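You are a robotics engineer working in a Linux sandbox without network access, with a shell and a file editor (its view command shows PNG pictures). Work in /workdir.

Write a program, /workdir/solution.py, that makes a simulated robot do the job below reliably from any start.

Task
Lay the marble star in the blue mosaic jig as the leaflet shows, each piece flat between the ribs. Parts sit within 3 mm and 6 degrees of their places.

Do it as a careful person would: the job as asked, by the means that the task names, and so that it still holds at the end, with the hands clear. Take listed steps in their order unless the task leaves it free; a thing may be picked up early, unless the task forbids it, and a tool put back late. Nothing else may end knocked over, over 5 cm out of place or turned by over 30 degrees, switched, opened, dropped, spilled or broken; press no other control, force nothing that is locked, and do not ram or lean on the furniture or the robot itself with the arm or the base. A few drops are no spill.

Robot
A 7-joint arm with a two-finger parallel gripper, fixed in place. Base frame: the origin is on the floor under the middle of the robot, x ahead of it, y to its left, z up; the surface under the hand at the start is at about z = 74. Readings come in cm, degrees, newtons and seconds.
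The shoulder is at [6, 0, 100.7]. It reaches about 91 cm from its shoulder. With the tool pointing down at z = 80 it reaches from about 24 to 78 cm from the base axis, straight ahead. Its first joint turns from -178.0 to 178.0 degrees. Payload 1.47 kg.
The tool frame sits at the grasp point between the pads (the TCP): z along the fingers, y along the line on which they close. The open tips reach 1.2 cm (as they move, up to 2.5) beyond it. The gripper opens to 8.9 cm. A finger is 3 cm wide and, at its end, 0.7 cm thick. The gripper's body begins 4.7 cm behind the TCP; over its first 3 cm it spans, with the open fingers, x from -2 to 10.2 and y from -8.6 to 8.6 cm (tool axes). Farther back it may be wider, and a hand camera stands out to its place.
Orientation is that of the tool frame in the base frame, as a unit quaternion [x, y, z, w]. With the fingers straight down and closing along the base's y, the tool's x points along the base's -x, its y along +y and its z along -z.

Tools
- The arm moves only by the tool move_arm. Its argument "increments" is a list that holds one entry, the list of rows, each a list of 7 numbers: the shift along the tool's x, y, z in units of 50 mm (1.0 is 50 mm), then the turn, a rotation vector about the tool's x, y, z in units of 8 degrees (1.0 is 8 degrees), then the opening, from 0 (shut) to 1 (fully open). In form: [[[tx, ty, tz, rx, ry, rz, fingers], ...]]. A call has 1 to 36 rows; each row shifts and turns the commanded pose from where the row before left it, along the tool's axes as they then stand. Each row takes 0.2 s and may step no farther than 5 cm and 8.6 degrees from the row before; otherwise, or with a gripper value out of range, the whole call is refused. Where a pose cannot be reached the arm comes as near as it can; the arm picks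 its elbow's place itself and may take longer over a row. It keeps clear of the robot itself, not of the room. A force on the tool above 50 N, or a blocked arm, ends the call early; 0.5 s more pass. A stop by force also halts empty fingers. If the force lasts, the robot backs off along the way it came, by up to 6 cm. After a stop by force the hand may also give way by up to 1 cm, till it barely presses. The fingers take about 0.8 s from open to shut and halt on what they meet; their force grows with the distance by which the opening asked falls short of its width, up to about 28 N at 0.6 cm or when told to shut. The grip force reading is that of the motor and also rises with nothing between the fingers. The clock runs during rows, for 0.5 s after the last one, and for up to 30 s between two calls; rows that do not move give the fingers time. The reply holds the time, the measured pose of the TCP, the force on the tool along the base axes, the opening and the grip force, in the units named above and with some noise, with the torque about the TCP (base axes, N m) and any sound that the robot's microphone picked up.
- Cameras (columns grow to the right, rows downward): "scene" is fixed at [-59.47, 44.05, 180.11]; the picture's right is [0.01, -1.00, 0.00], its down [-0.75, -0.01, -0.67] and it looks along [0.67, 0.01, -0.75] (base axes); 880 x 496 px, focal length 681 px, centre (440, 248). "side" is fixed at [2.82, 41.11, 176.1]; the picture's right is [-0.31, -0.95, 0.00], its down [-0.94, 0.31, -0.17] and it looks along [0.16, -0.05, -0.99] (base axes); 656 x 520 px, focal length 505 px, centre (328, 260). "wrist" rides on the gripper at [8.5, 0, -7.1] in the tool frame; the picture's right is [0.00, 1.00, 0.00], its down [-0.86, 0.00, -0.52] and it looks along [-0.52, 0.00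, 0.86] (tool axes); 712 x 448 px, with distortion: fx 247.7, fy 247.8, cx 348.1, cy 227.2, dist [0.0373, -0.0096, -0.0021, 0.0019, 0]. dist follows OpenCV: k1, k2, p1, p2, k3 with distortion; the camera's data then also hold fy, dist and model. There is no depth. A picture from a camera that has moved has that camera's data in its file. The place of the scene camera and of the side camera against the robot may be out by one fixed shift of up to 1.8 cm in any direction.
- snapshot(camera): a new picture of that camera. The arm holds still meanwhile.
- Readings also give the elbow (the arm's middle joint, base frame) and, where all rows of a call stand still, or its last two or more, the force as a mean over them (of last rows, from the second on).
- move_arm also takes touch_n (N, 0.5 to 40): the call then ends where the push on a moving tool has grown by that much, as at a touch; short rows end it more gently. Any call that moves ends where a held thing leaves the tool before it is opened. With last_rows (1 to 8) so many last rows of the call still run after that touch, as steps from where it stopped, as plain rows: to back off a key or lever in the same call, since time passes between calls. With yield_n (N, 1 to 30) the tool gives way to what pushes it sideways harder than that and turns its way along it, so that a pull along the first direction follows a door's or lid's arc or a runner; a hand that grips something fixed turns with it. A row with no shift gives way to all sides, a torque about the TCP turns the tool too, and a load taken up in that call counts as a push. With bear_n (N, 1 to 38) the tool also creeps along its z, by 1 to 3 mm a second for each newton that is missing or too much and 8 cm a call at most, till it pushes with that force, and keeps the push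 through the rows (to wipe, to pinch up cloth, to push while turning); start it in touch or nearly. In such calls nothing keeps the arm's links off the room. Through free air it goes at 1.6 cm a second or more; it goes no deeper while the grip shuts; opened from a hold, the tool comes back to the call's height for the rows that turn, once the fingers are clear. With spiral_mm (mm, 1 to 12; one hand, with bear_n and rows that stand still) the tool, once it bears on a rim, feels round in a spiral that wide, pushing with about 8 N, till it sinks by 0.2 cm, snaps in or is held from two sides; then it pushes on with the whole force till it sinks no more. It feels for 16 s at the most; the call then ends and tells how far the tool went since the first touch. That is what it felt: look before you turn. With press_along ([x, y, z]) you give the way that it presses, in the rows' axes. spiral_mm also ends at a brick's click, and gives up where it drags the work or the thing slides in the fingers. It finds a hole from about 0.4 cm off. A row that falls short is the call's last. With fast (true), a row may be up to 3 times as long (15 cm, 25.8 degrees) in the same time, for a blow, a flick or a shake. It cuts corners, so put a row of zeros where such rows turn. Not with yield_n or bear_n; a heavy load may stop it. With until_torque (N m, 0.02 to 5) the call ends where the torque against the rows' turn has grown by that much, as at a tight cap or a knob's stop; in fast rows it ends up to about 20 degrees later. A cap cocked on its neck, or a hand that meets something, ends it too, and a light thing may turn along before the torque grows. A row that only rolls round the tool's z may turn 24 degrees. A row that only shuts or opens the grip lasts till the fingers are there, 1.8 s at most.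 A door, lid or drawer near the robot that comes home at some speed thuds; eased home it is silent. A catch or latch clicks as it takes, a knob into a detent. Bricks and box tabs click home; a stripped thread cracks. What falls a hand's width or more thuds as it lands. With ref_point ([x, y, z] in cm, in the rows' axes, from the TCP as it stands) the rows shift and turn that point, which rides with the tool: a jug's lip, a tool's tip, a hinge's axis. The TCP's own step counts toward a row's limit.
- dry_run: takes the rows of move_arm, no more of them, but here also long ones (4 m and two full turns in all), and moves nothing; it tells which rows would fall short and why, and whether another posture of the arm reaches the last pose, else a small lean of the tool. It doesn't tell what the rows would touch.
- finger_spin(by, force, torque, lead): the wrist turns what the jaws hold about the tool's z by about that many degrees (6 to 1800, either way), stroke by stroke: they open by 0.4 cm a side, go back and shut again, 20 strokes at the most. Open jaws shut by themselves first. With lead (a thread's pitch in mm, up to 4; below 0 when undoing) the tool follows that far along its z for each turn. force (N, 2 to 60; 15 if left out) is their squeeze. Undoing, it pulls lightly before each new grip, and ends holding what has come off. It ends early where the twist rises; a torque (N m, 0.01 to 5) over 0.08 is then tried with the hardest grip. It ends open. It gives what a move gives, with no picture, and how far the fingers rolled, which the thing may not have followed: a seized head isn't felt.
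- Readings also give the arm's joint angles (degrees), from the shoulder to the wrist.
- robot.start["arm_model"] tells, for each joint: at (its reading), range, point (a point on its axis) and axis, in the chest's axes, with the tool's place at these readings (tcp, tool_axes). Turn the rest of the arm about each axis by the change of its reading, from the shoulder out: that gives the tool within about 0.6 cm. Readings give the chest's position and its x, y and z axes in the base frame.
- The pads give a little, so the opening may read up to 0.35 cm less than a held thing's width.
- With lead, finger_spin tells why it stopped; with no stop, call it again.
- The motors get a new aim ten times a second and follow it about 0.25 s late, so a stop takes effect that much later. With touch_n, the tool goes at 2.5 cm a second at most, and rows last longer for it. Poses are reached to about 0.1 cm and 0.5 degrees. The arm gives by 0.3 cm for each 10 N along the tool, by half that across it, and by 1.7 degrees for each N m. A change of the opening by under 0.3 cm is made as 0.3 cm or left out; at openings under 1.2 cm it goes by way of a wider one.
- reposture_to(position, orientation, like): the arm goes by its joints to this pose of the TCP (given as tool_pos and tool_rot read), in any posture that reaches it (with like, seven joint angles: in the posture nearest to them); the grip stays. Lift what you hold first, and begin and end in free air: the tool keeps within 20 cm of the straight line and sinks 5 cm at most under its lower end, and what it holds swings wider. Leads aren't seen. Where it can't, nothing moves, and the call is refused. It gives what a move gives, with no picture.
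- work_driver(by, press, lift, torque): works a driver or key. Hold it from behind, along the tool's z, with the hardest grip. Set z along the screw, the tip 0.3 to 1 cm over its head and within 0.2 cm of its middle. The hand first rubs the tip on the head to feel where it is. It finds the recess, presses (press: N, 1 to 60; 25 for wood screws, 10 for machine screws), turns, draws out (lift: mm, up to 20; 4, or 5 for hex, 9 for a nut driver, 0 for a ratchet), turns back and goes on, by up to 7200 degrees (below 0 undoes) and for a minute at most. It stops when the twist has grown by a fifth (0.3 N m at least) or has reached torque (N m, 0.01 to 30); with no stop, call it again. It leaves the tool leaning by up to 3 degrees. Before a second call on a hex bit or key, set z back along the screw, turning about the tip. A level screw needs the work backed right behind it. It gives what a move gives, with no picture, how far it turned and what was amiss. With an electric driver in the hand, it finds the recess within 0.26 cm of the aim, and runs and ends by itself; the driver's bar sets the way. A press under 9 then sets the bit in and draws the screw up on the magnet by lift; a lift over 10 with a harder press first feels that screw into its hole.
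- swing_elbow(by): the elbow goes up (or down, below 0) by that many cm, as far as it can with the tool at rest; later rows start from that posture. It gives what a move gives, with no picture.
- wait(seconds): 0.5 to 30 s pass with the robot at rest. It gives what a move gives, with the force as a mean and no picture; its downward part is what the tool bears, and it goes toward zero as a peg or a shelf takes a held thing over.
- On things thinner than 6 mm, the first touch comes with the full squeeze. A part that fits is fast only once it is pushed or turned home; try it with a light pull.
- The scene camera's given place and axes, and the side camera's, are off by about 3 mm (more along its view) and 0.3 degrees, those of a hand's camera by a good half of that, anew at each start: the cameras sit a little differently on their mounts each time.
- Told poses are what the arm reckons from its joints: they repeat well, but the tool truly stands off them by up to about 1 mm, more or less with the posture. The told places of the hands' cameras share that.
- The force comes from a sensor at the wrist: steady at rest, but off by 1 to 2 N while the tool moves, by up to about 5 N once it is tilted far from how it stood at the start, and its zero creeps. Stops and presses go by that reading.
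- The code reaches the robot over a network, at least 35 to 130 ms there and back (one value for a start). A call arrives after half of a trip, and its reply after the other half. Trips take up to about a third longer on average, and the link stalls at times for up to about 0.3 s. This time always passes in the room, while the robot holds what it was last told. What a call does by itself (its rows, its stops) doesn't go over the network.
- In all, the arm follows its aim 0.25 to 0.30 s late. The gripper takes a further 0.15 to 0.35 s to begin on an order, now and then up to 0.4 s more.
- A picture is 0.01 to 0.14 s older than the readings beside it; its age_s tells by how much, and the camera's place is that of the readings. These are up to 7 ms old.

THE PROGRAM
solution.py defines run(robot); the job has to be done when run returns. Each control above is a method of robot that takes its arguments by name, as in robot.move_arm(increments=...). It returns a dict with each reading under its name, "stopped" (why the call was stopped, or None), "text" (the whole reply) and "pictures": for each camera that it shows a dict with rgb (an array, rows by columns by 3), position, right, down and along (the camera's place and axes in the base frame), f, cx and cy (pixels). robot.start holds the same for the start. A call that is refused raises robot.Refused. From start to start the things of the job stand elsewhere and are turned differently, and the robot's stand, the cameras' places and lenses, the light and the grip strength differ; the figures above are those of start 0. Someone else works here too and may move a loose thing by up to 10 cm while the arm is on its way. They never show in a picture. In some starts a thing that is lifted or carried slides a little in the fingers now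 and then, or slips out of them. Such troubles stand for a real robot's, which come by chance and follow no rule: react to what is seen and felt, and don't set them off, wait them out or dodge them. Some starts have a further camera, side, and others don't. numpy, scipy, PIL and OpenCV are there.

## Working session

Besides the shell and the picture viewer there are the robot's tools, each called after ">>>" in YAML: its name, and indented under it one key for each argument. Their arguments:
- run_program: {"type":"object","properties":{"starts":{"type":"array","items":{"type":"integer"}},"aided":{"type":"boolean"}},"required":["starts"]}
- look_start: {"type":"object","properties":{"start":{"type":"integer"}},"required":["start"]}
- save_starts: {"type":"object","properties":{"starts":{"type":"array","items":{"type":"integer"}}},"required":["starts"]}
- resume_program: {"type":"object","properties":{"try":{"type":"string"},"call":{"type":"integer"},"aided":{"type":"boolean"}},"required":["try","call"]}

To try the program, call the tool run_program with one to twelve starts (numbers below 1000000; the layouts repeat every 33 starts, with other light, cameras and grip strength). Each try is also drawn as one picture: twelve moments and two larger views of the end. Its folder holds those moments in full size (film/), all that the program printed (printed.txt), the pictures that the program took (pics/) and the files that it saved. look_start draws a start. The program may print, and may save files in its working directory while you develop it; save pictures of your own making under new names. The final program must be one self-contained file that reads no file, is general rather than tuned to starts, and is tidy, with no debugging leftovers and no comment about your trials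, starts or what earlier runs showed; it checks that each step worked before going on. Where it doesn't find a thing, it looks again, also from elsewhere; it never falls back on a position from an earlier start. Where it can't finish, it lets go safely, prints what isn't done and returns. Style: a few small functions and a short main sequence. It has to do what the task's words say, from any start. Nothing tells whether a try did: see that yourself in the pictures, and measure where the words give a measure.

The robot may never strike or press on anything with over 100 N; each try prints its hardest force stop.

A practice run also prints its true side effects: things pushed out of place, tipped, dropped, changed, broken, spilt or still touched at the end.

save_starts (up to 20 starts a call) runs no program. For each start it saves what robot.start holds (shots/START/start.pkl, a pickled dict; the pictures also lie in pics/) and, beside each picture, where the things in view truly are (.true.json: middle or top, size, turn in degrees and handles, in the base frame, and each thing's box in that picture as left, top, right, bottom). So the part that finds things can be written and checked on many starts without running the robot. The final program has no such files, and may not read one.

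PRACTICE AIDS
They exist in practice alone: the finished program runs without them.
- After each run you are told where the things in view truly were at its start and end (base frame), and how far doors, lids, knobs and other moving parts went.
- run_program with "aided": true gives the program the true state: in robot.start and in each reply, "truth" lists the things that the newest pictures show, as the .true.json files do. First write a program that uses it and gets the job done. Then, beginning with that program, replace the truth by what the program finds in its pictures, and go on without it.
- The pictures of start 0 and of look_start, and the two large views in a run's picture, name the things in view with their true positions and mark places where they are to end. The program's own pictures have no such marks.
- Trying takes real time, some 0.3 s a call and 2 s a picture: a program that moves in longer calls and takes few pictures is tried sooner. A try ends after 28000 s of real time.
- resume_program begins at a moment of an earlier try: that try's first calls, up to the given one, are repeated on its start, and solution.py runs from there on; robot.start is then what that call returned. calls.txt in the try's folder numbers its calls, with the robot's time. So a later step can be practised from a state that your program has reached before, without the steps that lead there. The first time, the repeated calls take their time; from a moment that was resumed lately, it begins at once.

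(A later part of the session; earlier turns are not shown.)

```bash
cd /workdir && cat src/d_pieces.py
```

```text
# ---------------------------------------------------------------- the pieces

@dataclass(eq=False)
class Pinch:
    """A way to hold a shape: the directions of the tool's x and y, and the highest points that the pads touch."""
    heading: float
    across: np.ndarray
    middle: np.ndarray
    width: float
    touches: np.ndarray
    risk: float = 0.3        # of the piece twisting or squeezing out
    central: bool = False    # only such a pinch sets a piece exactly enough for laying it


@dataclass(eq=False)
class Shape:
    """A piece's frame lies in the middle of its top face. Headings are those of its central pinches."""
    name: str
    corners: np.ndarray
    period: int
    headings: tuple

    def __post_init__(self):
        self.corners = np.c_[self.corners, np.zeros(len(self.corners))]
        self.sides = np.roll(self.corners, -1, 0) - self.corners
        self.normals = np.cross(self.sides, [0, 0, 1]) / np.linalg.norm(self.sides, axis=1)[:, None]
        self.body = np.vstack([self.corners, self.corners - [0, 0, THICK]])
        self.border = self.outline(np.linspace(0.1, 0.9, 5))
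        self.rims = np.vstack([self.outline(np.linspace(0, 1, 25)) - [0, 0, down] for down in (0, THICK)])
        self.middle = self.corners.mean(0)
        self.centre = self.body.mean(0)
        self.face = np.vstack([self.middle + k * (self.border - self.middle) for k in (0.25, 0.5, 0.75)])
        pinches = [self.pinch(heading, shift) for heading in np.arange(-180, 180, 22.5) for shift in np.arange(-4, 4.1, 0.5)]
        self.pinches = [pinch for pinch in pinches if pinch]

    def outline(self, shares):
        return (shares[:, None, None] * self.sides + self.corners).reshape(-1, 3)

    def pinch(self, heading, shift):
        """The pinch with the pads that far off the origin, or None where they would squeeze the shape out."""
        points = self.outline(np.linspace(0, 1, 200))
        x, y = points @ unit(heading), points @ unit(heading + 90)
        under, well_under = np.abs(x - shift) < PAD / 2, np.abs(x - shift) < PAD / 2 - 0.3
        if not well_under.any() or np.ptp(y[well_under]) < max(1.5, np.ptp(y[under]) - 0.28):
            return None
        low, high = y[under].min(), y[under].max()
        a, b = (under & (np.abs(y - edge) < 0.03) for edge in (low, high))
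        if max(x[a].min() - x[b].max(), x[b].min() - x[a].max()) > 0.05:
            return None
        middle = shift * unit(heading) + (low + high) / 2 * unit(heading + 90) - [0, 0, THICK / 2]
        touches = np.array([points[a].mean(0), points[b].mean(0)])
        taper = high - low - np.ptp(y[well_under])
        risk = 0.3 * flat_distance(touches.mean(0), self.middle) + 4 * taper + 0.5 * (high - low > 5.5)
        return Pinch(heading, unit(heading + 90), middle, high - low, touches, risk, shift == 0 and heading in self.headings)


DIAMOND = Shape("diamond", [(4.465, 0), (0, 1.85), (-4.465, 0), (0, -1.85)], 180, (22.5, -22.5, 157.5, -157.5))
TRIANGLE = Shape("triangle", [(-1.668, 0), (1.668, -3.335), (1.668, 3.335)], 360, (90, -90))
SQUARE = Shape("square", [(2.5, -2.5), (2.5, 2.5), (-2.5, 2.5), (-2.5, -2.5)], 90, (0, 90, -180, -90))
SHAPES = {"green": DIAMOND, "red": DIAMOND, "white": TRIANGLE, "black": SQUARE}
LABELS = {"green": GREEN, "red": RED, "white": WHITE, "black": BLACK}


@dataclass(eq=False)
class Piece:
    colour: str
    pose: np.ndarray
    score: float = 0.0

    @property
    def shape(self):
        return SHAPES[self.colour]

    @property
    def place(self):
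        return self.pose[:3, 3]

    @property
    def on_table(self):
        return self.place[2] < TABLE + THICK + 0.42 and tilt_of(self.pose) < 8

    @cached_property
    def body(self):
        return apply(self.pose, self.shape.body)

    @cached_property
    def footprint(self):
        return ConvexHull(self.body[:, :2]).equations

    def covers(self, points, margin):
        return np.all(points[:, :2] @ self.footprint[:, :2].T + self.footprint[:, 2] < margin, 1)

    def pinches(self):
        """By the edges while the piece is fairly level, by the faces where it is steep."""
        shape, tilt = self.shape, tilt_of(self.pose)
        level = np.degrees(np.arctan2(-self.pose[2, 0], self.pose[2, 1]))
        faces = [Pinch(level + turn, np.eye(3)[2], shape.centre, THICK, shape.body[[self.body[:, 2].argmax()]])
                 for turn in (0, 180)]
        return shape.pinches * bool(tilt < 55) + faces * bool(tilt > 25)


def slopes(rgb, angles, clear, strict):
    """For each direction of the normal, the slope of the colours per pixel where an edge runs that way."""
    tone = cv2.GaussianBlur(np.log(rgb.clip(0) + 20), (0, 0), 0.8)
    dy, dx = cv2.erode(np.float32(clear), np.ones((3, 3)))[..., None] * np.gradient(tone, axis=(0, 1))
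    xx, xy, yy = (cv2.GaussianBlur(np.sum(a * b, 2), (0, 0), 0.5) for a, b in ((dx, dx), (dx, dy), (dy, dy)))
    for nx, ny, _ in np.float32([unit(angle) for angle in angles]):
        across = nx * nx * xx + 2 * nx * ny * xy + ny * ny * yy
        yield np.sqrt(np.maximum(0, across - strict * (xx + yy - across)))


def line_strengths(view, grid, z, angles):
    """For each direction of the normal, how clearly a straight edge runs through each grid point, 0 to 1."""
    step = float(grid[0, 1, 0] - grid[0, 0, 0])
    rgb, clear = view.from_above(grid, z)
    local, maps = level_grid((0, 0), step * np.ceil(2.0 / step), step), []
    for angle, slope in zip(angles, slopes(rgb, angles, clear, 7)):
        nx, ny, _ = unit(angle)
        kernel = np.maximum(0, 1 - np.abs(local @ [nx, ny]) / step) * (np.abs(local @ [ny, -nx]) < 1.9)
        maps.append(cv2.filter2D(slope / (slope + 0.4 * step), -1, np.float32(kernel / kernel.sum())))
    return maps


def outline_guesses(view, centre, half, shapes, step=0.2):
    """Poses at which all sides of a shape lie on edges: a list of (shape, pose, how clearly)."""
    grid = level_grid(centre, half + 3, step)
    angles = np.arange(0, 180, 5.625)
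    upper, lower = (line_strengths(view, grid, z, angles) for z in (TABLE + THICK, TABLE))
    to_camera = np.float32(view.pose[:2, 3] - grid)
    votes = []
    for k, angle in enumerate(np.r_[angles, angles + 180]):
        facing = to_camera @ np.float32(unit(angle)[:2]) > 0
        a, b = upper[k % len(angles)], lower[k % len(angles)]
        vote = np.where(facing, 0.35 * (a + b) + 0.3 * np.maximum(a, b), a)
        votes.append(np.pad(np.log(vote + 0.03), 20, constant_values=-4))
    size, guesses = len(grid), []
    for shape in shapes:
        best, best_yaw = np.full((size, size), -9, np.float32), np.zeros((size, size))
        first = np.degrees(np.arctan2(shape.normals[:, 1], shape.normals[:, 0]))
        for yaw in np.arange(0, shape.period, 5.625):
            middles = apply(frame(yaw=yaw), shape.corners + shape.sides / 2)[:, :2]
            total = np.mean([votes[round((yaw + angle) / 5.625) % len(votes)][y:y + size, x:x + size]
                             for angle, (x, y) in zip(first, 20 + np.int32((middles / step).round()))], 0)
            best_yaw[total > best] = yaw
            best = np.maximum(best, total)
        summit = (best == cv2.dilate(best, np.ones((5, 5)))) & (best > np.log(0.22))
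        guesses += [(shape, frame([*grid[k], TABLE + THICK], best_yaw[k]), np.exp(best[k])) for k in zip(*np.nonzero(summit))]
    return guesses


def edge_peak(view, points, normal, search, side=0.0):
    """The strongest edge along a straight run of points: (its pixel, its normal, its strength, usable points).

    The pixel belongs to the middle of the usable points. A side other than 0 limits the search there.
    """
    offsets = np.arange(-search - 1.5, search + 1.6, 0.25)
    _, across, colours, clear = view.profiles(points, np.tile(normal, (len(points), 1)), offsets)
    if clear.sum() < 4:
        return None
    slope = gaussian_filter1d(np.log(colours[clear].clip(0) + 20), 2, axis=1, order=1) * 4
    score = np.linalg.norm(np.median(slope, 0), axis=1) * np.exp(-0.5 * (offsets / (1.2 * search)) ** 2)
    (shift,), (strength,) = peaks((score * (offsets * side < side ** 2 + 1e-9))[None, 5:-5], offsets[5:-5])
    across = across[clear].mean(0)
    return view.project(points[clear].mean(0)) + shift * across, across, strength, clear


def match_piece(view, shape, pose, search, feet):
    """Looks for the middle of the piece's bevelled top edges and maybe for its foot, each edge in two halves.

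    Gives rows of (point in the piece's frame, pixel, pixel normal, strength, trust, number of the half).
    """
    camera, rows = apply(np.linalg.inv(pose), view.pose[:3, 3]), []
    for half in range(2 * len(shape.sides)):
        corner, side, normal = shape.corners[half // 2], shape.sides[half // 2], shape.normals[half // 2]
        edge = corner + (np.linspace(0.08, 0.5, 9) + 0.42 * (half % 2))[:, None] * side
        upper, lower = edge - 0.05 * normal - [0, 0, 0.06], edge - 0.025 * normal - [0, 0, THICK]
        a, b, c = view.project(apply(pose, [upper[0], upper[-1], lower[0]]))
        flank = abs(np.linalg.det([b - a, c - a])) / (np.linalg.norm(b - a) + 1e-9)
        if (camera - corner) @ normal < 0:
            lines = [(upper, 0, 1)]
        elif flank < 3.5:
            lines = [(lower if feet else upper, 0, 1)]
        else:
            lines = [(upper, 0.6 * flank, 0.4), (lower, -0.6 * flank, 1)][:1 + feet]
        for points, limit, trust in lines:
            peak = edge_peak(view, apply(pose, points), pose[:3, :3] @ normal, search, limit)
            if peak:
                pixel, across, strength, used = peak
                rows.append([*points[used].mean(0), *pixel, *across, strength, trust * strength / (strength + 0.05), half])
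    return np.array(rows).reshape(-1, 10)


# How far a piece may be off a guess: x, y, z and the turns about them.
FLAT = np.array([1.0, 1.0, 0.001, 0.01, 0.01, 10.0])
HELD = np.array([0.5, 0.06, 0.02, 0.1, 0.2, 0.4])
CARRIED = np.array([0.05, 0.06, 0.07, 0.1, 0.5, 0.4])


def fit_piece(views, shape, guess, spread=FLAT, heading=0.0, feet=True):
    """Refines a pose on the edges; gives it and, for each side, how well it shows there (nan: hidden).

    The spread counts from the guess along the piece's axes, turned by the heading.
    """
    def moved(x):
        return nudged(guess @ axes, x) @ axes.T

    def errors(x):
        pose = moved(x)
        return np.concatenate([np.sum((view.project(apply(pose, m[:, :3])) - m[:, 3:5]) * m[:, 5:7], 1)
                               for view, m in zip(views, matches)])

    x, axes = np.zeros(6), frame(yaw=heading)
    for search in (5, 3, 3):
        matches = [match_piece(view, shape, moved(x), search, feet) for view in views]
        strength, trust, half = np.vstack(matches)[:, 7:].T
        if len(trust) < 4:
            return guess, np.zeros(len(shape.sides))
        x = least_squares(lambda x: np.r_[robust(errors(x), 0.15 * search) * trust, 0.4 * x / spread], x,
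                          x_scale=spread, max_nfev=15).x
    shown = np.exp(-0.5 * (errors(x) * np.maximum(trust, 0.5)) ** 2) * np.tanh(strength / 0.1)
    sides = [shown[half // 2 == k] for k in range(len(shape.sides))]
    return moved(x), np.array([(side.mean() + np.sort(side)[len(side) // 2:].mean()) / 2 if len(side) else np.nan
                               for side in sides])


def agreement(sides, hidden=0.4):
    """One figure for all sides, 0 to 1; it is low as soon as one side doesn't show."""
    return np.prod(0.02 + np.nan_to_num(sides, nan=hidden)) ** 0.5


def face_share(view, colour, pose):
    """How much of the top face has the piece's colour (glare counts in part); None where it is hidden."""
    face = view.labels_at(apply(pose, SHAPES[colour].face))
    if np.mean(face == HIDDEN) > 0.3:
        return None
    shares = np.bincount(face, minlength=HIDDEN + 1) / np.sum(face != HIDDEN)
    own = shares[LABELS[colour]]
    return own + min(0.9, 0.5 + 2 * own) * (shares[GREY] + shares[WHITE] * (colour != "white"))


def best_face(views, colour, pose):
    return max(face_share(view, colour, pose) or 0 for view in views)


def likeness(view, colour, pose, slack):
    """How much the view shows such a piece within the slack of that pose, and other things round it, 0 to 1."""
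    shape, inside = SHAPES[colour], face_share(view, colour, pose)
    if inside is None:
        return None
    camera = apply(np.linalg.inv(pose), view.pose[:3, 3])
    facing = np.sum((camera - shape.corners) * shape.normals, 1) > 0
    border = shape.border.reshape(5, -1, 3)
    rim = view.labels_at(apply(pose, border - (slack + np.linalg.norm(camera) / 150) * shape.normals))
    ring = view.labels_at(apply(pose, border + 0.5 * shape.normals - np.outer(facing, [0, 0, THICK])))
    bare = ((rim == WOOD) | (rim == BLUE)).mean(0)
    ground = np.sum((ring <= RED) & (ring != LABELS[colour])) / max(1, np.sum(ring != HIDDEN))
    return inside * (1 - 0.7 * bare.max()) * (1 - 0.4 * np.mean(ring == LABELS[colour])) * min(1, 0.4 + 1.2 * ground)


def rate(views, colour, pose, slack=0.1):
    scores = [s for s in (likeness(view, colour, pose, slack) for view in views) if s is not None]
    return np.mean(scores) if scores else 0.0


def spot_pieces(views, colours, centre, half):
    """The pieces of these colours that lie flat on the table round the centre, the likeliest first."""
    shapes = list(dict.fromkeys(SHAPES[c] for c in colours))
    guesses = [Piece(colour, pose, vote * rate(views, colour, pose, 0.45))
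               for view in views for shape, pose, vote in outline_guesses(view, centre, half, shapes)
               for colour in colours if SHAPES[colour] is shape]
    found = []
    for guess in sorted((g for g in guesses if g.score > 0.18), key=lambda g: -g.score):
        if not any(flat_distance(guess.place, p.place) < 2.5 and p.score > 0.7 for p in found):
            pose, sides = fit_piece(views, guess.shape, guess.pose)
            found.append(Piece(guess.colour, pose, agreement(sides) * rate(views, guess.colour, pose)))
    best = []
    for piece in sorted(found, key=lambda p: -p.score):
        if piece.score > 0.2 and all(flat_distance(piece.place, p.place) > 3 for p in best):
            best.append(piece)
    return best


# ---------------------------------------------------------------- fallen pieces

class Evidence:
    """What a view holds for and against a piece of one colour, in any pose, besides the known pieces."""

    def __init__(self, view, colour, known):
        self.view, self.shape = view, SHAPES[colour]
        expected = np.full(view.labels.shape, HIDDEN, np.uint8)
        for piece in sorted(known, key=lambda p: -np.linalg.norm(p.place - view.pose[:3, 3])):
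            cv2.fillConvexPoly(expected, cv2.convexHull(np.int32(view.project(piece.body).round())), LABELS[piece.colour])
        labels = np.where(view.labels == GREY, WHITE, view.labels)
        own = labels == LABELS[colour]
        against = ~own & ((labels <= RED) | (labels == expected))
        self.area = cv2.GaussianBlur((np.float32(own & (labels != expected)) - against) * view.clear, (0, 0), 1.0)
        self.edges = np.array([cv2.GaussianBlur(slope / (slope + 0.02) - 0.25, (0, 0), 1.0) * view.clear
                               for slope in slopes(view.rgb, range(90, 270, 10), view.clear, 4)])

    def near(self, points):
        """How much of the colour shows round the points."""
        blurred = cv2.GaussianBlur(self.area, (0, 0), 0.9 * self.view.focal[0] / (self.view.pose[2, 3] - TABLE))
        return map_coordinates(blurred, self.view.project(points).T[::-1], order=0)

    def weigh(self, turns, centres):
        """For each pose: how well it explains the picture, and how sure that makes one of it, 0 to 1."""
        view, core, n = self.view, self.shape.body - self.shape.centre, len(self.shape.corners)
        start, end, left, right = np.array([edge for k in range(n) for edge in (
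            (k, (k + 1) % n, k, n), (n + k, n + (k + 1) % n, k, n + 1), (k, n + k, k, (k - 1) % n))]).T
        normals = np.vstack([self.shape.normals, [0, 0, 1], [0, 0, -1]])
        facing = np.einsum("nij,ni->nj", turns, view.pose[:3, 3] - centres) @ normals.T > (core @ normals.T).max(0)
        corners = view.project(np.einsum("nij,kj->nki", turns, core) + centres[:, None]) @ [1, 1j]
        middle, cm = corners.mean(1, keepdims=True), (centres - view.pose[:3, 3]) @ view.pose[:3, 2:3] / view.focal[0]
        a, b = corners[:, start] - middle, corners[:, end] - middle
        fans = np.abs((a.conj() * b).imag) / 2 * cm ** 2 * (facing[:, left] != facing[:, right])
        lengths = np.abs(b - a) * cm * (facing[:, left] | facing[:, right])
        pixels = middle + np.reshape([0.35, 0.7, 0.92, 1.0, 1.3], (-1, 1, 1, 1)) * np.linspace(a, b, 11)[1::2]
        y, x = (np.int32(z + 0.5).clip(0, size - 1) for z, size in zip((pixels.imag, pixels.real), self.area.shape))
        inside, outside = self.area[y[:3], x[:3]], self.area[y[4], x[4]]
        area = np.sum(fans * inside.mean((0, 1)), 1)
        edge = np.sum(lengths * self.edges[np.int32(np.angle(b - a, True) / 10 + 18.5) % 18, y[3], x[3]].mean(0), 1)
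        misfit = np.sum(fans * (outside.clip(0).mean(0) - 2 * inside.clip(max=0).mean((0, 1))), 1) / fans.sum(1)
        sure = np.clip([area / fans.sum(1) / 0.3, edge / lengths.sum(1) / 0.45, 1 - 2 * misfit], 0, 1).prod(0)
        return np.array([area + edge, sure])


def fit_fallen(evidence, colour, place):
    """The pose near the place that explains the pictures best, by a random search that narrows down."""
    shape, random = SHAPES[colour], np.random.default_rng(0)
    turns, centres = Rotation.random(2000, random_state=0).as_matrix(), place + 0.6 * random.normal(size=(2000, 3))
    groups = 2000
    for keep, scale in zip(np.int32(np.geomspace(200, 4, 16)), np.geomspace(0.6, 0.04, 16)):
        centres[:, 2] = np.maximum(centres[:, 2], TABLE - (turns[:, 2] @ (shape.body - shape.centre).T).min(1))
        scores, sure = np.mean([seen.weigh(turns, centres) for seen in evidence], 0)
        best = scores.reshape(groups, -1).argmax(1) + len(scores) // groups * np.arange(groups)
        best, groups = best[np.argsort(-scores[best])[:keep]], keep
        steps = scale * random.normal(size=(keep, 2000 // keep, 6)) * random.uniform(size=(keep, 2000 // keep, 1))
        steps[:, 0] = 0
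        steps, parents = steps.reshape(-1, 6), best.repeat(2000 // keep)
        turns = Rotation.from_rotvec(steps[:, 3:] / 2.5).as_matrix() @ turns[parents]
        centres = centres[parents] + steps[:, :3]
    pose = frame(centres[0])
    pose[:3, :3] = turns[0]
    return Piece(colour, pose @ frame(roll=180 * (pose[2, 2] < 0)) @ frame(-shape.centre), sure[best[0]])


def spot_fallen(views, colour, centre, half, known):
    """Up to three pieces of the colour round the centre that may lean on something or stand on edge."""
    evidence = [Evidence(view, colour, known) for view in views]
    ticks = np.arange(-half, half, 0.5)
    points = lattice(centre[0] + ticks, centre[1] + ticks, TABLE + np.arange(1, 4, 0.7))
    votes = np.array([seen.near(points) for seen in evidence])
    votes, found = votes.mean(0) + votes.min(0), []
    while len(found) < 3 and votes.max() > 0.1:
        place = points[votes.argmax()]
        piece = fit_fallen(evidence, colour, place)
        if piece.on_table:
            level = frame([*piece.place[:2], TABLE + THICK], yaw_of(piece.pose))
            piece = Piece(colour, fit_piece(views, piece.shape, level)[0], piece.score)
        found.append(piece)
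        votes[flat_distance(points.T, place) < 4.5] = 0
    return found
```

```bash
cd /workdir && sed -n 1,310p src/e_job.py
```

```text
# ---------------------------------------------------------------- the star

# Colour, distance and direction of a cell from the middle of the jig, and its yaw; each comes four times.
RINGS = (("green", 4.989, 22.5, 22.5), ("red", 4.989, 67.5, 67.5), ("white", 7.35, 0, 0), ("black", 9.218, 45, 0))
SEATED = TABLE + FLOOR + THICK   # top of a piece in its cell
DEEP, SHALLOW = 1.1, 0.85       # grip depths; a shallow grip keeps the fingers over the laid neighbours
HOVER = TABLE + 9.5              # TCP height for looks at a piece and for ways with an empty hand
SLIDES = (0, 0.25, 0.4, 0.55)    # how far a piece may have sunk in the fingers on its way
GRIP_REACH, FULL_REACH = 70.8, 88.5  # from the shoulder, with the fingers straight down and leaning
MAX_TRIES, MAX_SURVEYS = 30, 9
PITCHES = (10, 20, 30, 40, 50)   # for pieces that can't be gripped from straight above
PULL = 7.0                       # how far the fingers go when they rake a piece
TIPPING = 45                     # lean at which a piece that is held by its faces falls flat


class Stuck(Exception):
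    """The job can't go on."""


@dataclass(eq=False)
class Cell(Piece):
    """A piece as it is to lie in the jig."""
    filled: bool = False
    disturbed: bool = False


@dataclass(eq=False)
class Grip:
    """A planned grip; once it is made, local is the piece's pose in the tool's frame."""
    piece: Piece
    pinch: Pinch
    stance: np.ndarray
    opening: float  # of the fingers on their way down
    depth: float    # of the finger tips under the piece's top
    cost: float
    local: np.ndarray = None

    @property
    def exact(self):
        return self.pinch.central and self.piece.on_table and not self.stance[5] and self.depth > SHALLOW - 0.15


class Job:
    def __init__(self, robot):
        self.arm = Arm(robot)
        self.jig = None
        self.sag = 0.0           # how much higher the arm reads than the tool truly is
        self.sheets = []
        self.loose = []          # pieces seen outside their cells
        self.blocked = []        # tool poses at which the fingers met something
        self.lost = []           # where pieces should have been but weren't found
        self.overview = []       # the views of the last survey
        self.spare = []          # pieces that were taken from the table since then, as they lay
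        self.surveys = 0
        self.tries = dict.fromkeys(SHAPES, 0)
        self.cells = [Cell(colour, None) for colour, *_ in RINGS for _ in range(4)]

    def empty(self, colour):
        return [cell for cell in self.cells if cell.colour == colour and not cell.filled]

    def laid(self):
        return [cell for cell in self.cells if cell.filled]

    def on_jig(self, points, margin=0.0):
        """Whether the points lie over the jig or over one of its two lugs."""
        x, y, _ = np.moveaxis(np.abs(apply(np.linalg.inv(self.jig), points)) - margin, -1, 0)
        return (y < RIM_OUT) & (x < RIM_OUT + LUG * (y < LUG / 2))

    def height(self, tips, width, pitch=0.0):
        """The TCP height that puts the lowest edge of the finger tips at that true height."""
        return tips + unit(pitch) @ [tip_length(width), PAD / 2, 0] + self.sag

    # ------------------------------------------------------------ getting about

    def room(self, stances, width):
        """The least distance between the hand and the leaflets on the way through the stances."""
        balls = hand_balls(width)
        points = np.array([apply(self.arm.pose_at(s), balls[:, :3]) for s in self.arm.path(stances, 2.0)])
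        return min([np.min(sheet_distance(sheet, points.reshape(-1, 3)).reshape(len(points), -1) - balls[:, 3])
                    for sheet in self.sheets], default=99)

    def drawn_back(self, stance):
        """The stance moved so far in front of the leaflets that the hand can turn freely."""
        stance = np.array(stance, float)
        for sheet in self.sheets:
            away = unit(yaw_of(sheet))
            if sheet_distance(sheet, stance[None, :3])[0] < 25:
                stance[:3] -= away * max(0, (stance[:3] - sheet[:3, 3]) @ away + 13)
        return stance

    def travel(self, goal, width=None, **options):
        """Lifts the hand, then goes to the goal, round the leaflets where needed."""
        width = self.arm.width if width is None else width
        up = raised(self.arm.stance, max(0, min(goal[2], HOVER) - self.arm.stance[2]))
        routes = ([up, goal], [up, self.drawn_back(up), self.drawn_back(goal), goal])
        route = max(routes, key=lambda r: min(3, self.room(r, max(width, self.arm.width))))
        return self.arm.go(*route, width=width, **options)

    def look(self):
        view = self.arm.look()
        for sheet in self.sheets:
            view.hide(sheet_points(sheet))
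        return view

    def look_from(self, stance):
        self.travel(stance, FULL_OPEN)
        return self.look()

    def by_jig(self, out, left, up, turn, lean=0):
        """A stance counted from the jig, as the shoulder sees it."""
        return stance_at(apply(frame(self.jig[:3, 3], self.arm.bearing(self.jig[:3, 3])), [out, left, up]), turn, lean)

    def feel(self, pose):
        """Touches with shut fingers at the pose; gives how much higher the surface is than the pose."""
        stance = stance_at([*pose[:2, 3], self.height(pose[2, 3], 0)], self.nearest_turn(pose, 90))
        self.travel(raised(stance, 2.5), 0, rest=2)
        self.arm.sink(raised(stance, -0.5), 1.0, rest=2)
        return self.arm.place[2] - stance[2]

    def nearest_turn(self, pose, period, heading=0.0):
        """The turn nearest to the present one that sets the tool's x along the heading, give or take periods."""
        turns = [self.arm.turn_to(pose[:3, 3], yaw_of(pose) + heading + k) for k in range(0, 360, period)]
        return min(turns, key=lambda turn: abs(turn - self.arm.stance[3]) + 999 * (abs(turn) > MAX_TURN))

    # ------------------------------------------------------------ looking round

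    def find_jig(self):
        """Finds the jig roughly from afar, then exactly from close by, along with the hand camera's mount."""
        arm = self.arm
        for way in (None, 0, 45, -45, 90):
            if way is not None:
                arm.go(stance_at(arm.out(42, way, TABLE + 34), 90))
            score, self.jig = max((spot_jig(arm.look(camera), arm.shoulder[:2] + (25, 0), 65)
                                   for camera in ("scene", "wrist")), key=lambda found: found[0])
            if score > 0.6 and self.measure_jig():
                return
        raise Stuck("the blue jig was not found")

    def measure_jig(self):
        sense = np.sign(self.arm.stance[3]) or 1
        score, jig = spot_jig(self.look_from(self.by_jig(0, 0, 20, 135 * sense)), self.jig[:2, 3], 20)
        if score < 0.6:
            return False
        self.jig = jig
        views = [self.look_from(self.by_jig(*(side * unit(turn * sense + 90))[:2], up, turn * sense))
                 for turn, side, up in ((135, 6, 13), (45, -6, 10), (-45, 6, 13), (-135, -6, 10))]
        self.jig, mount, found = fit_jig(views, jig)
        print("DEV jig", self.jig[:2, 3], round(yaw_of(self.jig), 2), mount, round(found, 2))
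        if found < 0.35:
            return False
        self.arm.camera = nudged(self.arm.camera, mount)
        self.jig = max((self.jig, self.jig @ frame(yaw=90)), key=lambda jig: lug_share(views, jig))
        print("DEV lugs", lug_share(views, self.jig), lug_share(views, self.jig @ frame(yaw=90)))
        for cell, ((_, distance, way, yaw), quarter) in zip(self.cells, product(RINGS, (0, 90, 180, 270))):
            cell.pose = self.jig @ frame(yaw=quarter) @ frame(distance * unit(way) + [0, 0, FLOOR + THICK], yaw)
        return True

    def feel_floor(self):
        self.arm.straighten()
        poses = [cell.pose @ frame([0, 0, -THICK]) for cell in self.empty("black")]
        above = self.feel(min(poses, key=lambda pose: flat_distance(pose[:3, 3], self.arm.shoulder)))
        self.sag = above if abs(above) < 0.3 else 0.0
        print("DEV sag", round(above, 3))

    def lookouts(self):
        """Stances to look over the table from; later rounds come closer and from other sides."""
        if self.surveys % 3 == 0:
            return [self.by_jig(out, left, 28, 0, 20) for out, left in ((-12, -4), (3, 16), (3, -24))]
        stances = []
        for way in np.arange(0, 360, 60) + 30 * self.surveys:
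            places = [self.by_jig(*(distance * unit(way))[:2], 20, turn)
                      for distance in (22, 16, 10, 0) for turn in ((90, 0, -90), (-90, 150, 90))[self.surveys % 2]]
            stances += [s for s in places if 25 < flat_distance(s, self.arm.shoulder) < GRIP_REACH - 5
                        and self.room([s], FULL_OPEN) > 4][:1]
        return stances

    def plausible(self, pieces, score):
        """Those of the sighted pieces that score so well and can be loose ones within reach."""
        return [p for p in pieces if p.score > score and not (p.on_table and self.on_jig(p.place, -1.2))
                and all(np.linalg.norm(p.place - cell.place) > 1.2 for cell in self.laid())
                and flat_distance(p.place, self.jig[:3, 3]) < 48 and flat_distance(p.place, self.arm.shoulder) < FULL_REACH]

    def survey(self):
        """Looks over the table for the leaflets and for the pieces that are still to be laid."""
        self.arm.straighten()
        views = [self.look_from(stance) for stance in self.lookouts()]
        if not self.sheets:
            self.sheets = spot_leaflets(views, self.jig, self.arm.bearing(self.jig[:3, 3]))
            views = [view.without(map(sheet_points, self.sheets)) for view in views]
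            print("DEV sheets", [np.r_[s[:2, 3], yaw_of(s)].round(1) for s in self.sheets])
        colours = [colour for colour in SHAPES if self.empty(colour)]
        self.loose = self.plausible(spot_pieces(views, colours, self.jig[:3, 3], 46), 0.2)
        self.overview, self.spare = views, []
        self.surveys += 1
        print("DEV survey", [(p.colour[0], *p.place.round(), round(p.score, 2)) for p in self.loose])

    def bare(self, points):
        """Whether these points of the table are free, by the last survey and by what was moved since."""
        free = np.any([view.labels_at(points) == WOOD for view in self.overview], 0)
        for piece in self.spare:
            free |= piece.covers(points, 0.7)
        for piece in self.loose:
            free &= ~piece.covers(points, 0.2)
        return free & ~self.on_jig(points)

    def ground(self, points):
        """The height of the highest known thing under the points."""
        known = self.laid() + [piece for piece in self.loose if piece.score > 0.45]
        tops = [piece.body[:, 2].max() for piece in known if piece.covers(points, 0.15).any()]
        return max(tops + [TABLE + (RIM + 0.1) * self.on_jig(points, 0.1).any()])

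    # ------------------------------------------------------------ taking a piece

    def plan_grip(self, piece, pinch, pitch, view):
        """How the pinch can be made from above, or None; the cost weighs all that may spoil it."""
        middle = apply(piece.pose, pinch.touches.mean(0) if pitch else pinch.middle)
        axes = frame([*middle[:2], TABLE + THICK], yaw_of(piece.pose @ frame(yaw=pinch.heading)))
        turn = self.arm.turn_to(middle, yaw_of(axes))
        slant = np.linalg.norm(np.cross(piece.pose[:3, :3] @ pinch.across, axes[:3, 1]))
        x, y, _ = np.abs(apply(np.linalg.inv(axes) @ piece.pose, piece.shape.rims)).T
        plain = piece.on_table and not pitch
        opening = 2 * y[x < PAD / 2 + 0.2 + pitch / 50].max(initial=0) + (1.0 if plain else 1.3)
        across = np.linspace(pinch.width / 2 + 0.25, opening / 2 + 0.85, 4)
        prints = apply(axes, lattice(np.linspace(-1.6, 1.6, 9), np.r_[across, -across], [0]))
        top = apply(piece.pose, pinch.touches)[:, 2].min()
        deep = SHALLOW if pinch.central and plain and self.crowded(piece.colour) else DEEP + 2 * slant + 0.3 * bool(pitch)
        depth = min(deep, top - self.ground(prints) - 0.08)
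        place = apply(axes, [-pitch / 100, 0, 0])
        stance = stance_at([*place[:2], self.height(top - depth, pinch.width, pitch)], turn, 0, pitch)
        if abs(turn) > MAX_TURN or depth < 0.22 + pitch / 100 or opening > FULL_OPEN or self.arm.slack(stance) < 1.5:
            return None
        room = self.room([stance], opening)
        cost = max(0, 4 - room) / 4 + 3 * slant + pitch / 40 + abs(turn - self.arm.stance[3]) / 400
        grip = Grip(piece, pinch, stance, opening, depth, cost)
        if grip.exact:
            grip.cost += self.best_cell(piece, pinch.heading, turn)[0] / 200 + 2 * (deep - depth)
        else:
            grip.cost += 3 + pinch.risk + 1.2 / depth
        grip.cost += sum(4 * (abs(pose[:3, 1] @ axes[:3, 1]) > 0.95) * np.exp(-flat_distance(pose[:3, 3], middle))
                         for pose in self.blocked)
        if view:
            crowd = np.isin(view.labels_at(prints), list(LABELS.values())) & ~self.on_jig(prints)
            grip.cost += 8 * crowd.mean()
        return grip if room > 0.6 else None

    def best_grip(self, piece, view=None, pitches=(0,)):
        view = view and view.without([piece.body])
        grips = [self.plan_grip(piece, pinch, pitch, view) for pinch in piece.pinches() for pitch in pitches]
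        return min(filter(None, grips), key=lambda grip: grip.cost, default=None)

    def best_cell(self, piece, heading, turn):
        """The empty cell that the held piece gets to with the least swing: (swing, cell, turn there)."""
        ways = []
        for cell in self.empty(piece.colour):
            for k in range(0, 360, piece.shape.period):
                there = self.arm.turn_to(cell.place, yaw_of(cell.pose) + heading + k)
                ways.append((abs(there - turn) + 3 * max(0, abs(there) - 135) + 999 * (abs(there) > MAX_TURN), cell, there))
        return min(ways, key=lambda way: way[0])

    def viewpoint(self, piece):
        """A stance that has the piece in the middle of the hand's picture."""
        arm, grip = self.arm, self.best_grip(piece)
        bearing = arm.bearing(piece.place)
        if grip or self.on_jig(piece.place):
            distance = min(flat_distance(piece.place, arm.shoulder), GRIP_REACH - 1)
            turn = grip.stance[3] if grip else np.clip(arm.stance[3], -150, 150)
            return stance_at(arm.out(distance, bearing, piece.body[:, 2].max() + HOVER - TABLE - THICK), turn)
        lean = next((lean for lean in range(20, 55, 5) if arm.slack(stance_at(piece.place, 0, lean)) > 0), 55)
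        back = frame(yaw=bearing, pitch=-lean)[:3, 2]
        stances = [stance_at(piece.place + distance * back, 0, lean) for distance in (10, 14, 20, 28)]
        return max(stances, key=lambda stance: min(2, self.room([stance], FULL_OPEN)))

    def examine(self, piece):
        """Looks at a piece from close by; gives it as it now lies (or None) and the view."""
        for _ in range(3):
            stance = self.viewpoint(piece)
            view = self.look_from(stance)
            found = self.plausible(spot_pieces([view], [piece.colour], piece.place, 11), 0.6)
            if not piece.on_table or all(flat_distance(p.place, piece.place) > 2.5 for p in found):
                found = self.search([view, self.look_from(self.other_side(stance))], piece)
            seen = min(found, key=lambda p: flat_distance(p.place, piece.place) + 4 * p.on_table, default=None)
            print("DEV examine", piece.colour, piece.place, seen and (seen.place, round(yaw_of(seen.pose), 1), round(tilt_of(seen.pose)), round(seen.score, 2)))
            if seen:
                self.forget(seen)
            if seen is None or flat_distance(seen.place, piece.place) < 2.5:
                return seen, view
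            piece = seen
        return None, view

    def search(self, views, piece):
        """Looks for a piece that was moved or has fallen; notes all of its colour that are near."""
        flat = self.plausible(spot_pieces(views, [piece.colour], piece.place, 11), 0.6)
        known = self.laid() + flat + [p for p in self.loose if p.on_table and p.colour != piece.colour]
        fallen = self.plausible(spot_fallen(views, piece.colour, piece.place, 11, known), 0.25)
        found = flat + [p for p in fallen if p.score > 0.42 or self.on_jig(p.place)]
        for cell in self.cells:
            if cell.shape is piece.shape and not cell.filled and best_face(views, piece.colour, cell.pose) > 0.85 \
                    and all(flat_distance(p.place, cell.place) > 2.5 for p in found):
                found.append(Piece(piece.colour, cell.pose, 0.7))
        for other in found:
            self.forget(other)
            self.loose.append(other)
        return found

    def forget(self, piece):
        self.loose = [p for p in self.loose if flat_distance(p.place, piece.place) > 2.5 or p.colour != piece.colour]

    def other_side(self, stance):
        """A stance from which the camera sees the same spot from another side."""
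```

```bash
cd /workdir && sed -n 310,600p src/e_job.py
```

```text
        """A stance from which the camera sees the same spot from another side."""
        turns = [turn for turn in stance[3] + np.array([100, -100, 60, -60]) if abs(turn) < MAX_TURN]
        stances = [stance_at(raised(stance, up)[:3], turn, stance[4]) for up in (1, 8) for turn in turns]
        return max(stances, key=lambda s: min(2.5, self.room([s], FULL_OPEN)))

    def plan_rake(self, piece, turn, pitch, width, side):
        """Finger tips set behind the piece to pull it away: (worth, stance, pull, width), or None."""
        arm, middle = self.arm, apply(piece.pose, piece.shape.middle)
        axes = frame([*middle[:2], TABLE], arm.bearing(middle) + turn) @ frame([0, side, 0])
        x, y, _ = apply(np.linalg.inv(axes) @ piece.pose, piece.shape.rims).T
        behind = x[np.abs(np.abs(y) - width / 2 - 0.5) < 0.9].max(initial=0) + 0.5 + np.tan(np.radians(pitch))
        place = apply(axes, [behind + unit(pitch) @ [PAD / 2, -tip_length(width), 0], 0, 0])
        start = stance_at([*place[:2], self.height(TABLE + 0.8, width, pitch)], arm.turn_to(place, yaw_of(axes)), 0, pitch)
        pull = -PULL * axes[:3, 0]
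        prints = apply(axes, lattice(behind + np.linspace(0, 1, 3), np.linspace(-1, 1, 3) * (width / 2 + 0.7), [0]))
        if min(arm.slack(start), arm.slack(shifted(start, pull))) < 0.3 or self.ground(prints) > TABLE + RIM + 0.1:
            return None
        room = self.room([start, shifted(start, pull)], width)
        lane = apply(axes, lattice(-np.arange(3, PULL + 4), np.arange(-3, 4), [0]))
        out = flat_distance(middle + pull, arm.shoulder)
        worth = (min(2, room) + 4 * self.bare(lane).mean() + width / 4 - pitch / 60 - abs(turn) / 150 - abs(side)
                 - 2 * self.on_jig(prints).any() - 0.3 * max(0, out - GRIP_REACH + 3, 32 - out))
        return (worth, start, pull, width) if room > 0.3 else None

    def rake(self, piece):
        """Pulls a piece that can't be gripped over the table; gives it where it should now lie."""
        arm = self.arm
        ways = product(range(-150, 151, 15), range(10, 61, 10), (2.0, 0.0), (0, -1.2, 1.2))
        plans = [self.plan_rake(piece, *way) for way in ways]
        if not any(plans):
            return piece
        _, start, pull, width = max(filter(None, plans), key=lambda plan: plan[0])
        print("DEV rake", start, pull, width, self.room([start], width), arm.slack(start))
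        arm.straighten()
        self.travel(raised(start, 4), width)
        arm.sink(start, 0)
        if np.linalg.norm(arm.place - start[:3]) < 0.7:
            arm.go(shifted(raised(arm.stance, 0.1), pull), step=0.5, touch_n=8)
        moved = (arm.place - start[:3]) * [1, 1, 0]
        arm.go(shifted(arm.stance, -0.06 * moved), raised(arm.stance, 5))
        return Piece(piece.colour, frame(0.8 * moved) @ piece.pose, piece.score)

    def take(self, grip):
        """Makes the grip; tells whether the piece is held, else leaves it."""
        arm = self.arm
        self.travel(raised(grip.stance, 2.5 + grip.depth), grip.opening)
        if not arm.sink(grip.stance, 0.4):
            arm.go(raised(arm.stance, 0.1))
        grip.depth -= arm.place[2] - grip.stance[2]
        if grip.depth > 0.18:
            arm.grip(max(0, grip.pinch.width - (0.8 if grip.exact else 1.3 + tilt_of(grip.piece.pose) / 10)))
            print("DEV grip", arm.opening, arm.reading["gripper_force"], arm.reading["contact_force"], "depth", round(grip.depth, 2))
            if self.check_grip(grip):
                return True
        print("DEV take failed", round(grip.depth, 2))
        self.blocked.append(arm.pose)
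        arm.grip(grip.opening)
        arm.go(raised(arm.stance, 4))
        return False

    def check_grip(self, grip):
        """Sees how the piece sits in the shut fingers; tells whether it is held as planned."""
        tool, piece, heading = self.tool(), grip.piece, grip.pinch.heading
        grip.local = np.linalg.inv(tool) @ piece.pose
        if not self.holds() or not grip.exact:
            return self.holds()
        guess = tool @ frame(grip.local[:3, 3] * [1, 0, 1], roll=180) @ frame(yaw=-heading)
        pose, sides = fit_piece([self.look()], piece.shape, guess, HELD, heading)
        print("DEV check", (np.linalg.inv(tool) @ pose)[:3, 3], round(grip.local[0, 3], 2), sides)
        grip.local = np.linalg.inv(tool) @ pose
        return agreement(sides, 0.9) > 0.4 and abs(self.arm.opening - grip.pinch.width) < 0.35

    # ------------------------------------------------------------ laying it

    def crowded(self, colour):
        """Whether the cells of this colour have laid neighbours; the first ring has none."""
        return colour != RINGS[0][0] or any(cell.filled for cell in self.cells[4:])

    def tool(self):
        return frame([0, 0, -self.sag]) @ self.arm.pose

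    def holds(self):
        return self.arm.opening > self.arm.width + 0.35

    def sight(self, grip):
        """The held piece's pose from a new picture, or None where it doesn't sit as it should."""
        view, guess = self.look(), self.tool() @ grip.local
        fits = [(*fit_piece([view], grip.piece.shape, frame([0, 0, -slid]) @ guess, CARRIED, grip.pinch.heading), slid)
                for slid in SLIDES]
        pose, sides, _ = max(fits, key=lambda fit: agreement(fit[1], 0.9) - 0.1 * (fit[2] > 0)
                             - 2 * abs(fit[0][2, 3] + fit[2] - guess[2, 3]))
        print("DEV sight", (np.linalg.inv(self.arm.pose) @ pose)[:3, 3] - (np.linalg.inv(self.arm.pose) @ guess)[:3, 3], "tilt", round(tilt_of(pose), 1), sides)
        return pose if agreement(sides, 0.9) > 0.25 and tilt_of(pose) < 4 and pose[2, 3] < guess[2, 3] + 0.2 else None

    def carry(self, grip, goal):
        """Brings the held piece over a stance, low but clear of all others; tells whether it is still held."""
        lowest = apply(self.tool() @ grip.local, grip.piece.shape.body)[:, 2].min()
        z = self.arm.place[2] + SEATED + (0.9 if grip.exact else 2.0) - lowest
        self.arm.go(np.r_[self.arm.stance[:2], z, self.arm.stance[3:]], step=1.5)
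        return self.holds() and self.travel(np.r_[goal[:2], z, goal[3:]], step=3.0) and self.holds()

    def lower(self, grip, cell):
        """Lines the held piece up with the cell and lowers it; tells whether it got down."""
        arm = self.arm
        for _ in range(3):
            pose, over = self.sight(grip), arm.stance
            if pose is None:
                return False
            swing = frame(yaw=wrap(yaw_of(cell.pose) - yaw_of(pose), grip.piece.shape.period))
            place = cell.place + apply(swing, arm.place - pose[:3, 3])
            if self.crowded(cell.colour):
                place[2] = max(place[2], self.height(SEATED, grip.pinch.width))
            stance = stance_at(place + [0, 0, 0.07], over[3])
            stance[3] += wrap(yaw_of(swing @ arm.pose) - yaw_of(arm.pose_at(stance)))
            arm.go(np.r_[stance[:2], over[2], stance[3:]])
            arm.sink(stance, 0.4)
            print("DEV lower", arm.place - stance[:3], arm.reading["stopped"])
            if not self.holds():
                return False
            if arm.place[2] < stance[2] + 0.15:
                return True
            arm.go(over, step=1.0)
        self.loose.append(Piece(cell.colour, cell.pose, 0.6))  # a piece may have fallen there unseen
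        return False

    def let_go(self):
        self.arm.go(width=self.arm.opening + 0.6, rest=3)
        self.arm.go(shifted(self.arm.stance, -3 * self.arm.pose[:3, 2]), step=1.5)

    def square_up(self, cell):
        """Pushes a piece off a rib: the fingers shut on what stands out over its neighbours, from each side in turn."""
        shape = cell.shape
        for normal in shape.normals[:3 if shape is TRIANGLE else 2]:
            low, high = (shape.corners @ normal).min(), (shape.corners @ normal).max()
            side = cell.pose @ frame(normal * (low + high) / 2, np.degrees(np.arctan2(normal[1], normal[0])) + 90)
            stance = stance_at([*side[:2, 3], self.height(SEATED + 0.05, high - low)], self.nearest_turn(side, 180))
            self.travel(raised(stance, 2.5), high - low + 1.6)
            if self.arm.sink(stance, 0.4):
                self.arm.grip(high - low - 0.8)
                self.arm.grip(high - low + 1.0)

    def settle(self, cell):
        """Feels whether the piece lies flat in the cell, and helps it off a rib."""
        for tries in range(3):
            above = self.feel(cell.pose @ frame(cell.shape.middle))
            print("DEV feel", cell.colour, round(above, 3))
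            if not 0.12 < above < 0.8 or tries == 2:
                break
            self.square_up(cell)
        cell.filled, cell.disturbed = -0.25 < above <= 0.12, False
        self.sag += 0.3 * above * cell.filled
        return cell.filled

    def free_spot(self, nearest):
        """The place on the table, that far from the shoulder at least, with most bare room round it."""
        grid = level_grid(self.jig[:2, 3], 35, 0.5)
        points = np.c_[grid.reshape(-1, 2), np.full(len(grid) ** 2, TABLE)]
        room = 0.5 * cv2.distanceTransform(np.pad(np.uint8(self.bare(points).reshape(len(grid), -1)), 1), cv2.DIST_L2, 5)
        out = flat_distance(points.T, self.arm.shoulder)
        usable = (out > nearest) & (out < GRIP_REACH - 4)
        for sheet in self.sheets:
            usable &= sheet_distance(sheet, points) > 9
        score = np.minimum(room[1:-1, 1:-1].ravel(), 6.5) - flat_distance(points.T, self.arm.place) / 40
        return points[np.argmax(score - 99 * ~usable)]

    def put_back(self, grip):
        """Sets a piece that can't be laid as it is held down flat on a free spot, turned a little, to be taken anew."""
        arm, pitch = self.arm, grip.stance[5]
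        on_edge = tilt_of(grip.piece.pose) > 15 and abs(arm.opening - THICK) < 0.3
        spot = self.free_spot(48 if on_edge or pitch else 28)
        if on_edge:
            turns = np.copysign(90, grip.local[1, 2]) * np.r_[1, -1]
            stances = [stance_at([*spot[:2], TABLE + 3 + self.sag], turn, TIPPING) for turn in turns]
        else:
            place = [*spot[:2], self.height(TABLE + 0.3, arm.opening, pitch)]
            turns = [0] if pitch else [arm.stance[3] - np.copysign(30, arm.stance[3]), 150, -150]
            stances = [stance_at(place, turn, 0, pitch) for turn in turns]
        stance = max(stances, key=lambda s: min(4, self.room([s], arm.opening + 0.6)))
        stance[:2] -= apply(arm.pose_at(stance) @ grip.local, grip.piece.shape.centre)[:2] - spot[:2]
        print("DEV putback", spot, on_edge)
        if self.carry(grip, stance):
            arm.sink(stance, 2.0)
            self.let_go()

    def cell_under(self, piece):
        """The empty cell that the piece lies in or all but in, if any."""
        for cell in self.empty(piece.colour):
            off = np.linalg.inv(cell.pose) @ piece.pose
            if np.linalg.norm(off[:3, 3] * [1, 1, 0.7]) < 0.8 and abs(wrap(yaw_of(off), piece.shape.period)) < 10:
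                return cell
        return None

    def bring(self, grip):
        """Takes the held piece to a cell, or else to a free spot; gives where to look for it if it isn't laid."""
        piece, back = grip.piece, np.zeros(3)
        _, cell, turn = self.best_cell(piece, grip.pinch.heading, self.arm.stance[3])
        if grip.exact and self.carry(grip, stance_at(cell.place, turn)) and self.lower(grip, cell):
            self.let_go()
            return None if self.settle(cell) else Piece(piece.colour, cell.pose, 1.0)
        if self.holds():
            self.put_back(grip)
        else:
            back = (piece.place - self.arm.place) / max(1, flat_distance(piece.place, self.arm.place) / 5)
        pose = self.tool() @ grip.local
        print("DEV stray", pose[:2, 3] + back[:2])
        return Piece(piece.colour, frame([*(pose[:2, 3] + back[:2]), SEATED], yaw_of(pose)), 1.0)

    def lay(self, sought):
        """One try at laying a piece; gives where to look for it next, if anywhere."""
        piece, view = self.examine(sought)
        if piece is None:
            if sought.score > 0.75:
                self.lost.append(sought)
                self.survey()
            return None
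        for cell in self.cells:
            cell.disturbed |= cell.filled and not piece.on_table and flat_distance(cell.place, piece.place) < 7
        if (cell := self.cell_under(piece)) and self.settle(cell):
            return None
        if cell:
            piece, view = self.examine(piece)
        grip = piece and (self.best_grip(piece, view) or self.best_grip(piece, view, PITCHES))
        print("DEV plan", grip and (grip.pinch.heading, grip.stance[3:], grip.pinch.middle[:2], round(grip.depth, 2), round(grip.cost, 2), grip.exact))
        if not grip:
            return self.rake(piece) if piece and not self.on_jig(piece.place) else piece
        if not self.take(grip):
            return piece
        if piece.on_table:
            self.spare.append(piece)
        return self.bring(grip)

    def lay_all(self, colour):
        """Fills the empty cells of one colour, looking round again where no piece of it is known."""
        while self.empty(colour):
            pieces = [p for p in self.loose if p.colour == colour]
            self.tries[colour] += 1
            if self.tries[colour] > MAX_TRIES or not pieces and self.surveys >= MAX_SURVEYS:
                raise Stuck(f"a {colour} {SHAPES[colour].name} could not be " + ("laid" if pieces else "found"))
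            self.arm.straighten()
            if pieces:
                piece = max(pieces, key=lambda p: min(p.score, 0.6) + 0.05 * (not p.on_table)
                            - flat_distance(p.place, self.jig[:3, 3]) / 1000)
                self.loose.remove(piece)
                if stray := self.lay(piece):
                    self.loose.append(stray)
            else:
                self.survey()
                self.loose += [Piece(colour, frame([*p.place[:2], SEATED], 40 * self.surveys), 0.6)
                               for p in self.lost if p.colour == colour]

    def inspect(self):
        """Looks whether the laid pieces are still in their cells, and feels those that it isn't sure of."""
        first = np.clip(self.arm.stance[3], -90, 90)
        views = [self.look_from(self.by_jig(0, 0, 17, turn)) for turn in (first, first - np.copysign(120, first))]
        for cell in self.cells:
            face = best_face(views, cell.colour, cell.pose)
            if cell.filled and (face < 0.85 or cell.disturbed):
                print("DEV inspect", cell.colour, round(face, 2))
                self.settle(cell)

    def retire(self):
        """Sets down what the hand may still hold and takes the hand clear."""
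        arm = self.arm
        if self.holds():
            arm.sink(np.r_[arm.stance[:2], self.height(TABLE + 0.4, arm.opening, arm.stance[5]), arm.stance[3:]], 2.0)
            self.let_go()
        self.travel(stance_at(arm.out(45, arm.bearing(arm.place), TABLE + 30), arm.stance[3]), arm.width)
        arm.grip(FULL_OPEN)


def run(robot):
    job = Job(robot)
    try:
        job.find_jig()
        job.survey()
        job.feel_floor()
        while colours := [colour for colour in SHAPES if job.empty(colour)]:
            job.lay_all(colours[0])
            job.inspect()
    except (Stuck, robot.Refused) as trouble:
        print("Stopped:", trouble)
    job.retire()
    missing = [f"{len(job.empty(c))} {c} {SHAPES[c].name}(s)" for c in SHAPES if job.empty(c)]
    print("Not laid: " + ", ".join(missing) if missing else "The star is laid.")
```

```bash
cd /workdir && cat > final.sh <<'EOF'
#!/bin/bash
cd /workdir; cat src/a_head.py src/b_view.py src/c_arm.py src/d_pieces.py src/e_job.py | grep -v 'print("DEV' > solution.py
EOF
chmod +x final.sh && ./final.sh && python -c "import solution" && wc -l solution.py && awk 'length>125{print FILENAME": "FNR": "length}' solution.py; python -m pyflakes solution.py 2>&1 | head; grep -n "print(" solution.py; ls runs | tail -5; ls runs/$(ls runs | tail -1); head -30 runs/$(ls runs | tail -1)/calls.txt; grep -c . runs/$(ls runs | tail -1)/calls.txt
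```

```text
1419 solution.py
solution.py: 628: 126
python3.13: No module named pyflakes
568:    def footprint(self):
1416:        print("Stopped:", trouble)
1419:    print("Not laid: " + ", ".join(missing) if missing else "The star is laid.")
022_start94
023_start106
023_start111
023_start124
023_start126
calls.txt
film
film.png
log.pkl
moves.txt
out.txt
pics
printed.txt
solution.py
1 0.1 s snapshot
2 0.6 s snapshot
3 3.3 s move_arm
4 3.4 s snapshot
5 5.2 s move_arm
6 5.2 s snapshot
7 8.9 s move_arm
8 9.0 s snapshot
9 12.9 s move_arm
10 13.0 s snapshot
11 16.6 s move_arm
12 16.8 s snapshot
13 18.1 s swing_elbow
14 23.8 s move_arm
15 23.9 s snapshot
16 26.5 s move_arm
17 26.6 s snapshot
18 29.8 s move_arm
19 29.9 s snapshot
20 36.8 s swing_elbow
21 38.6 s move_arm
22 39.5 s swing_elbow
23 42.6 s reposture_to
24 45.2 s move_arm
25 47.9 s move_arm
26 50.0 s move_arm
27 50.1 s snapshot
28 52.6 s move_arm
29 55.6 s move_arm
30 57.1 s move_arm
757
```

```bash
cd /workdir && cat rep.py; python - <<'EOF'
import ast,re
src=open('/workdir/solution.py').read()
tree=ast.parse(src)
names=set()
for n in ast.walk(tree):
    if isinstance(n,(ast.FunctionDef,ast.ClassDef)): names.add(n.name)
    if isinstance(n,ast.Name) and isinstance(n.ctx,ast.Store): names.add(n.id)
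    if isinstance(n,ast.Attribute) and isinstance(n.ctx,ast.Store): names.add(n.attr)
    if isinstance(n,ast.alias): names.add(n.asname or n.name)
    if isinstance(n,ast.arg): names.add(n.arg)
for nm in sorted(names):
    if len(re.findall(r'\b'+re.escape(nm)+r'\b',src))<2: print("once:",nm)
# unused locals per function
for f in ast.walk(tree):
    if isinstance(f,ast.FunctionDef):
        st={n.id for n in ast.walk(f) if isinstance(n,ast.Name) and isinstance(n.ctx,ast.Store)}|{a.arg for a in f.args.args}
        ld={n.id for n in ast.walk(f) if isinstance(n,ast.Name) and isinstance(n.ctx,ast.Load)}
        u=st-ld-{'_','self'}
        if u: print(f.name,u)
EOF
```

```text
import re,sys,glob,numpy as np
for pat in sys.argv[1:]:
  for d in sorted(glob.glob(f'runs/{pat}*'),key=lambda d:(d[:8],len(d),d)):
    try: T=open(d+'/out.txt').read().splitlines()
    except OSError: continue
    print('==',d[5:]); last=None; rep=0
    for l in T:
        l=l.replace('DEV ',''); k=l.split()[1] if len(l.split())>1 else ''; nums=[float(x) for x in re.findall(r'-?\d+\.?\d*(?:e-?\d+)?',l.split(']',1)[-1])]; show=True
        if k=='grip': show=nums[1]<12 or nums[-1]<0.7
        elif k=='check': show=abs(nums[0]-nums[3])>.2 or min(nums[4:])<.5
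        elif k=='sight': show=abs(nums[0])>.06 or abs(nums[2])>.13 or nums[3]>1.5 or min(nums[4:])<.4
        elif k=='lower': show='None' not in l or max(map(abs,nums[:2]))>.09; l=l[:50]
        elif k=='feel': show=abs(nums[0])>.06
        elif k=='examine': show='None' in l or nums[-1]<.62 or np.hypot(nums[0]-nums[3],nums[1]-nums[4])>.6 or nums[5]>76
        elif k=='survey': l=l[:14]+' '.join(f"{a}{float(b):.0f},{float(c):.0f}:{e}" for a,b,c,_,e in re.findall(r"'(\w)', (\S+), (\S+), (\S+), (\S+)\)",l) if .35<float(e)<.65)+f" n>.65: {sum(float(e)>=.65 for e in re.findall(r', ([0-9.]+)[)]',l))}"
        elif k=='sheets' or k=='sag' and abs(nums[0])<.1: show=False
        elif k=='plan': show='True' not in l or nums[-1]>2.5
        elif k=='The': show=False
        elif k=='jig': show=nums[-1]<.6
        if show:
            l=re.sub(r'\s+',' ',l.replace('array',''))[:150]
            print(' ',l); rep+=1
            if rep>int(__import__('os').environ.get('N',30)): print('  ...'); break
    M=open(d+'/moves.txt').read().splitlines()
    for l in [l for l in M if ('stopped' in l and not re.match(r'\d+ \S*(feel/sink)',l)) or 'short' in l or 'sound' in l][:8]: print('  M',re.sub(r'\[ *-?\d+( +-?\d+){6}\]','',l)[:170])
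once: __post_init__
```

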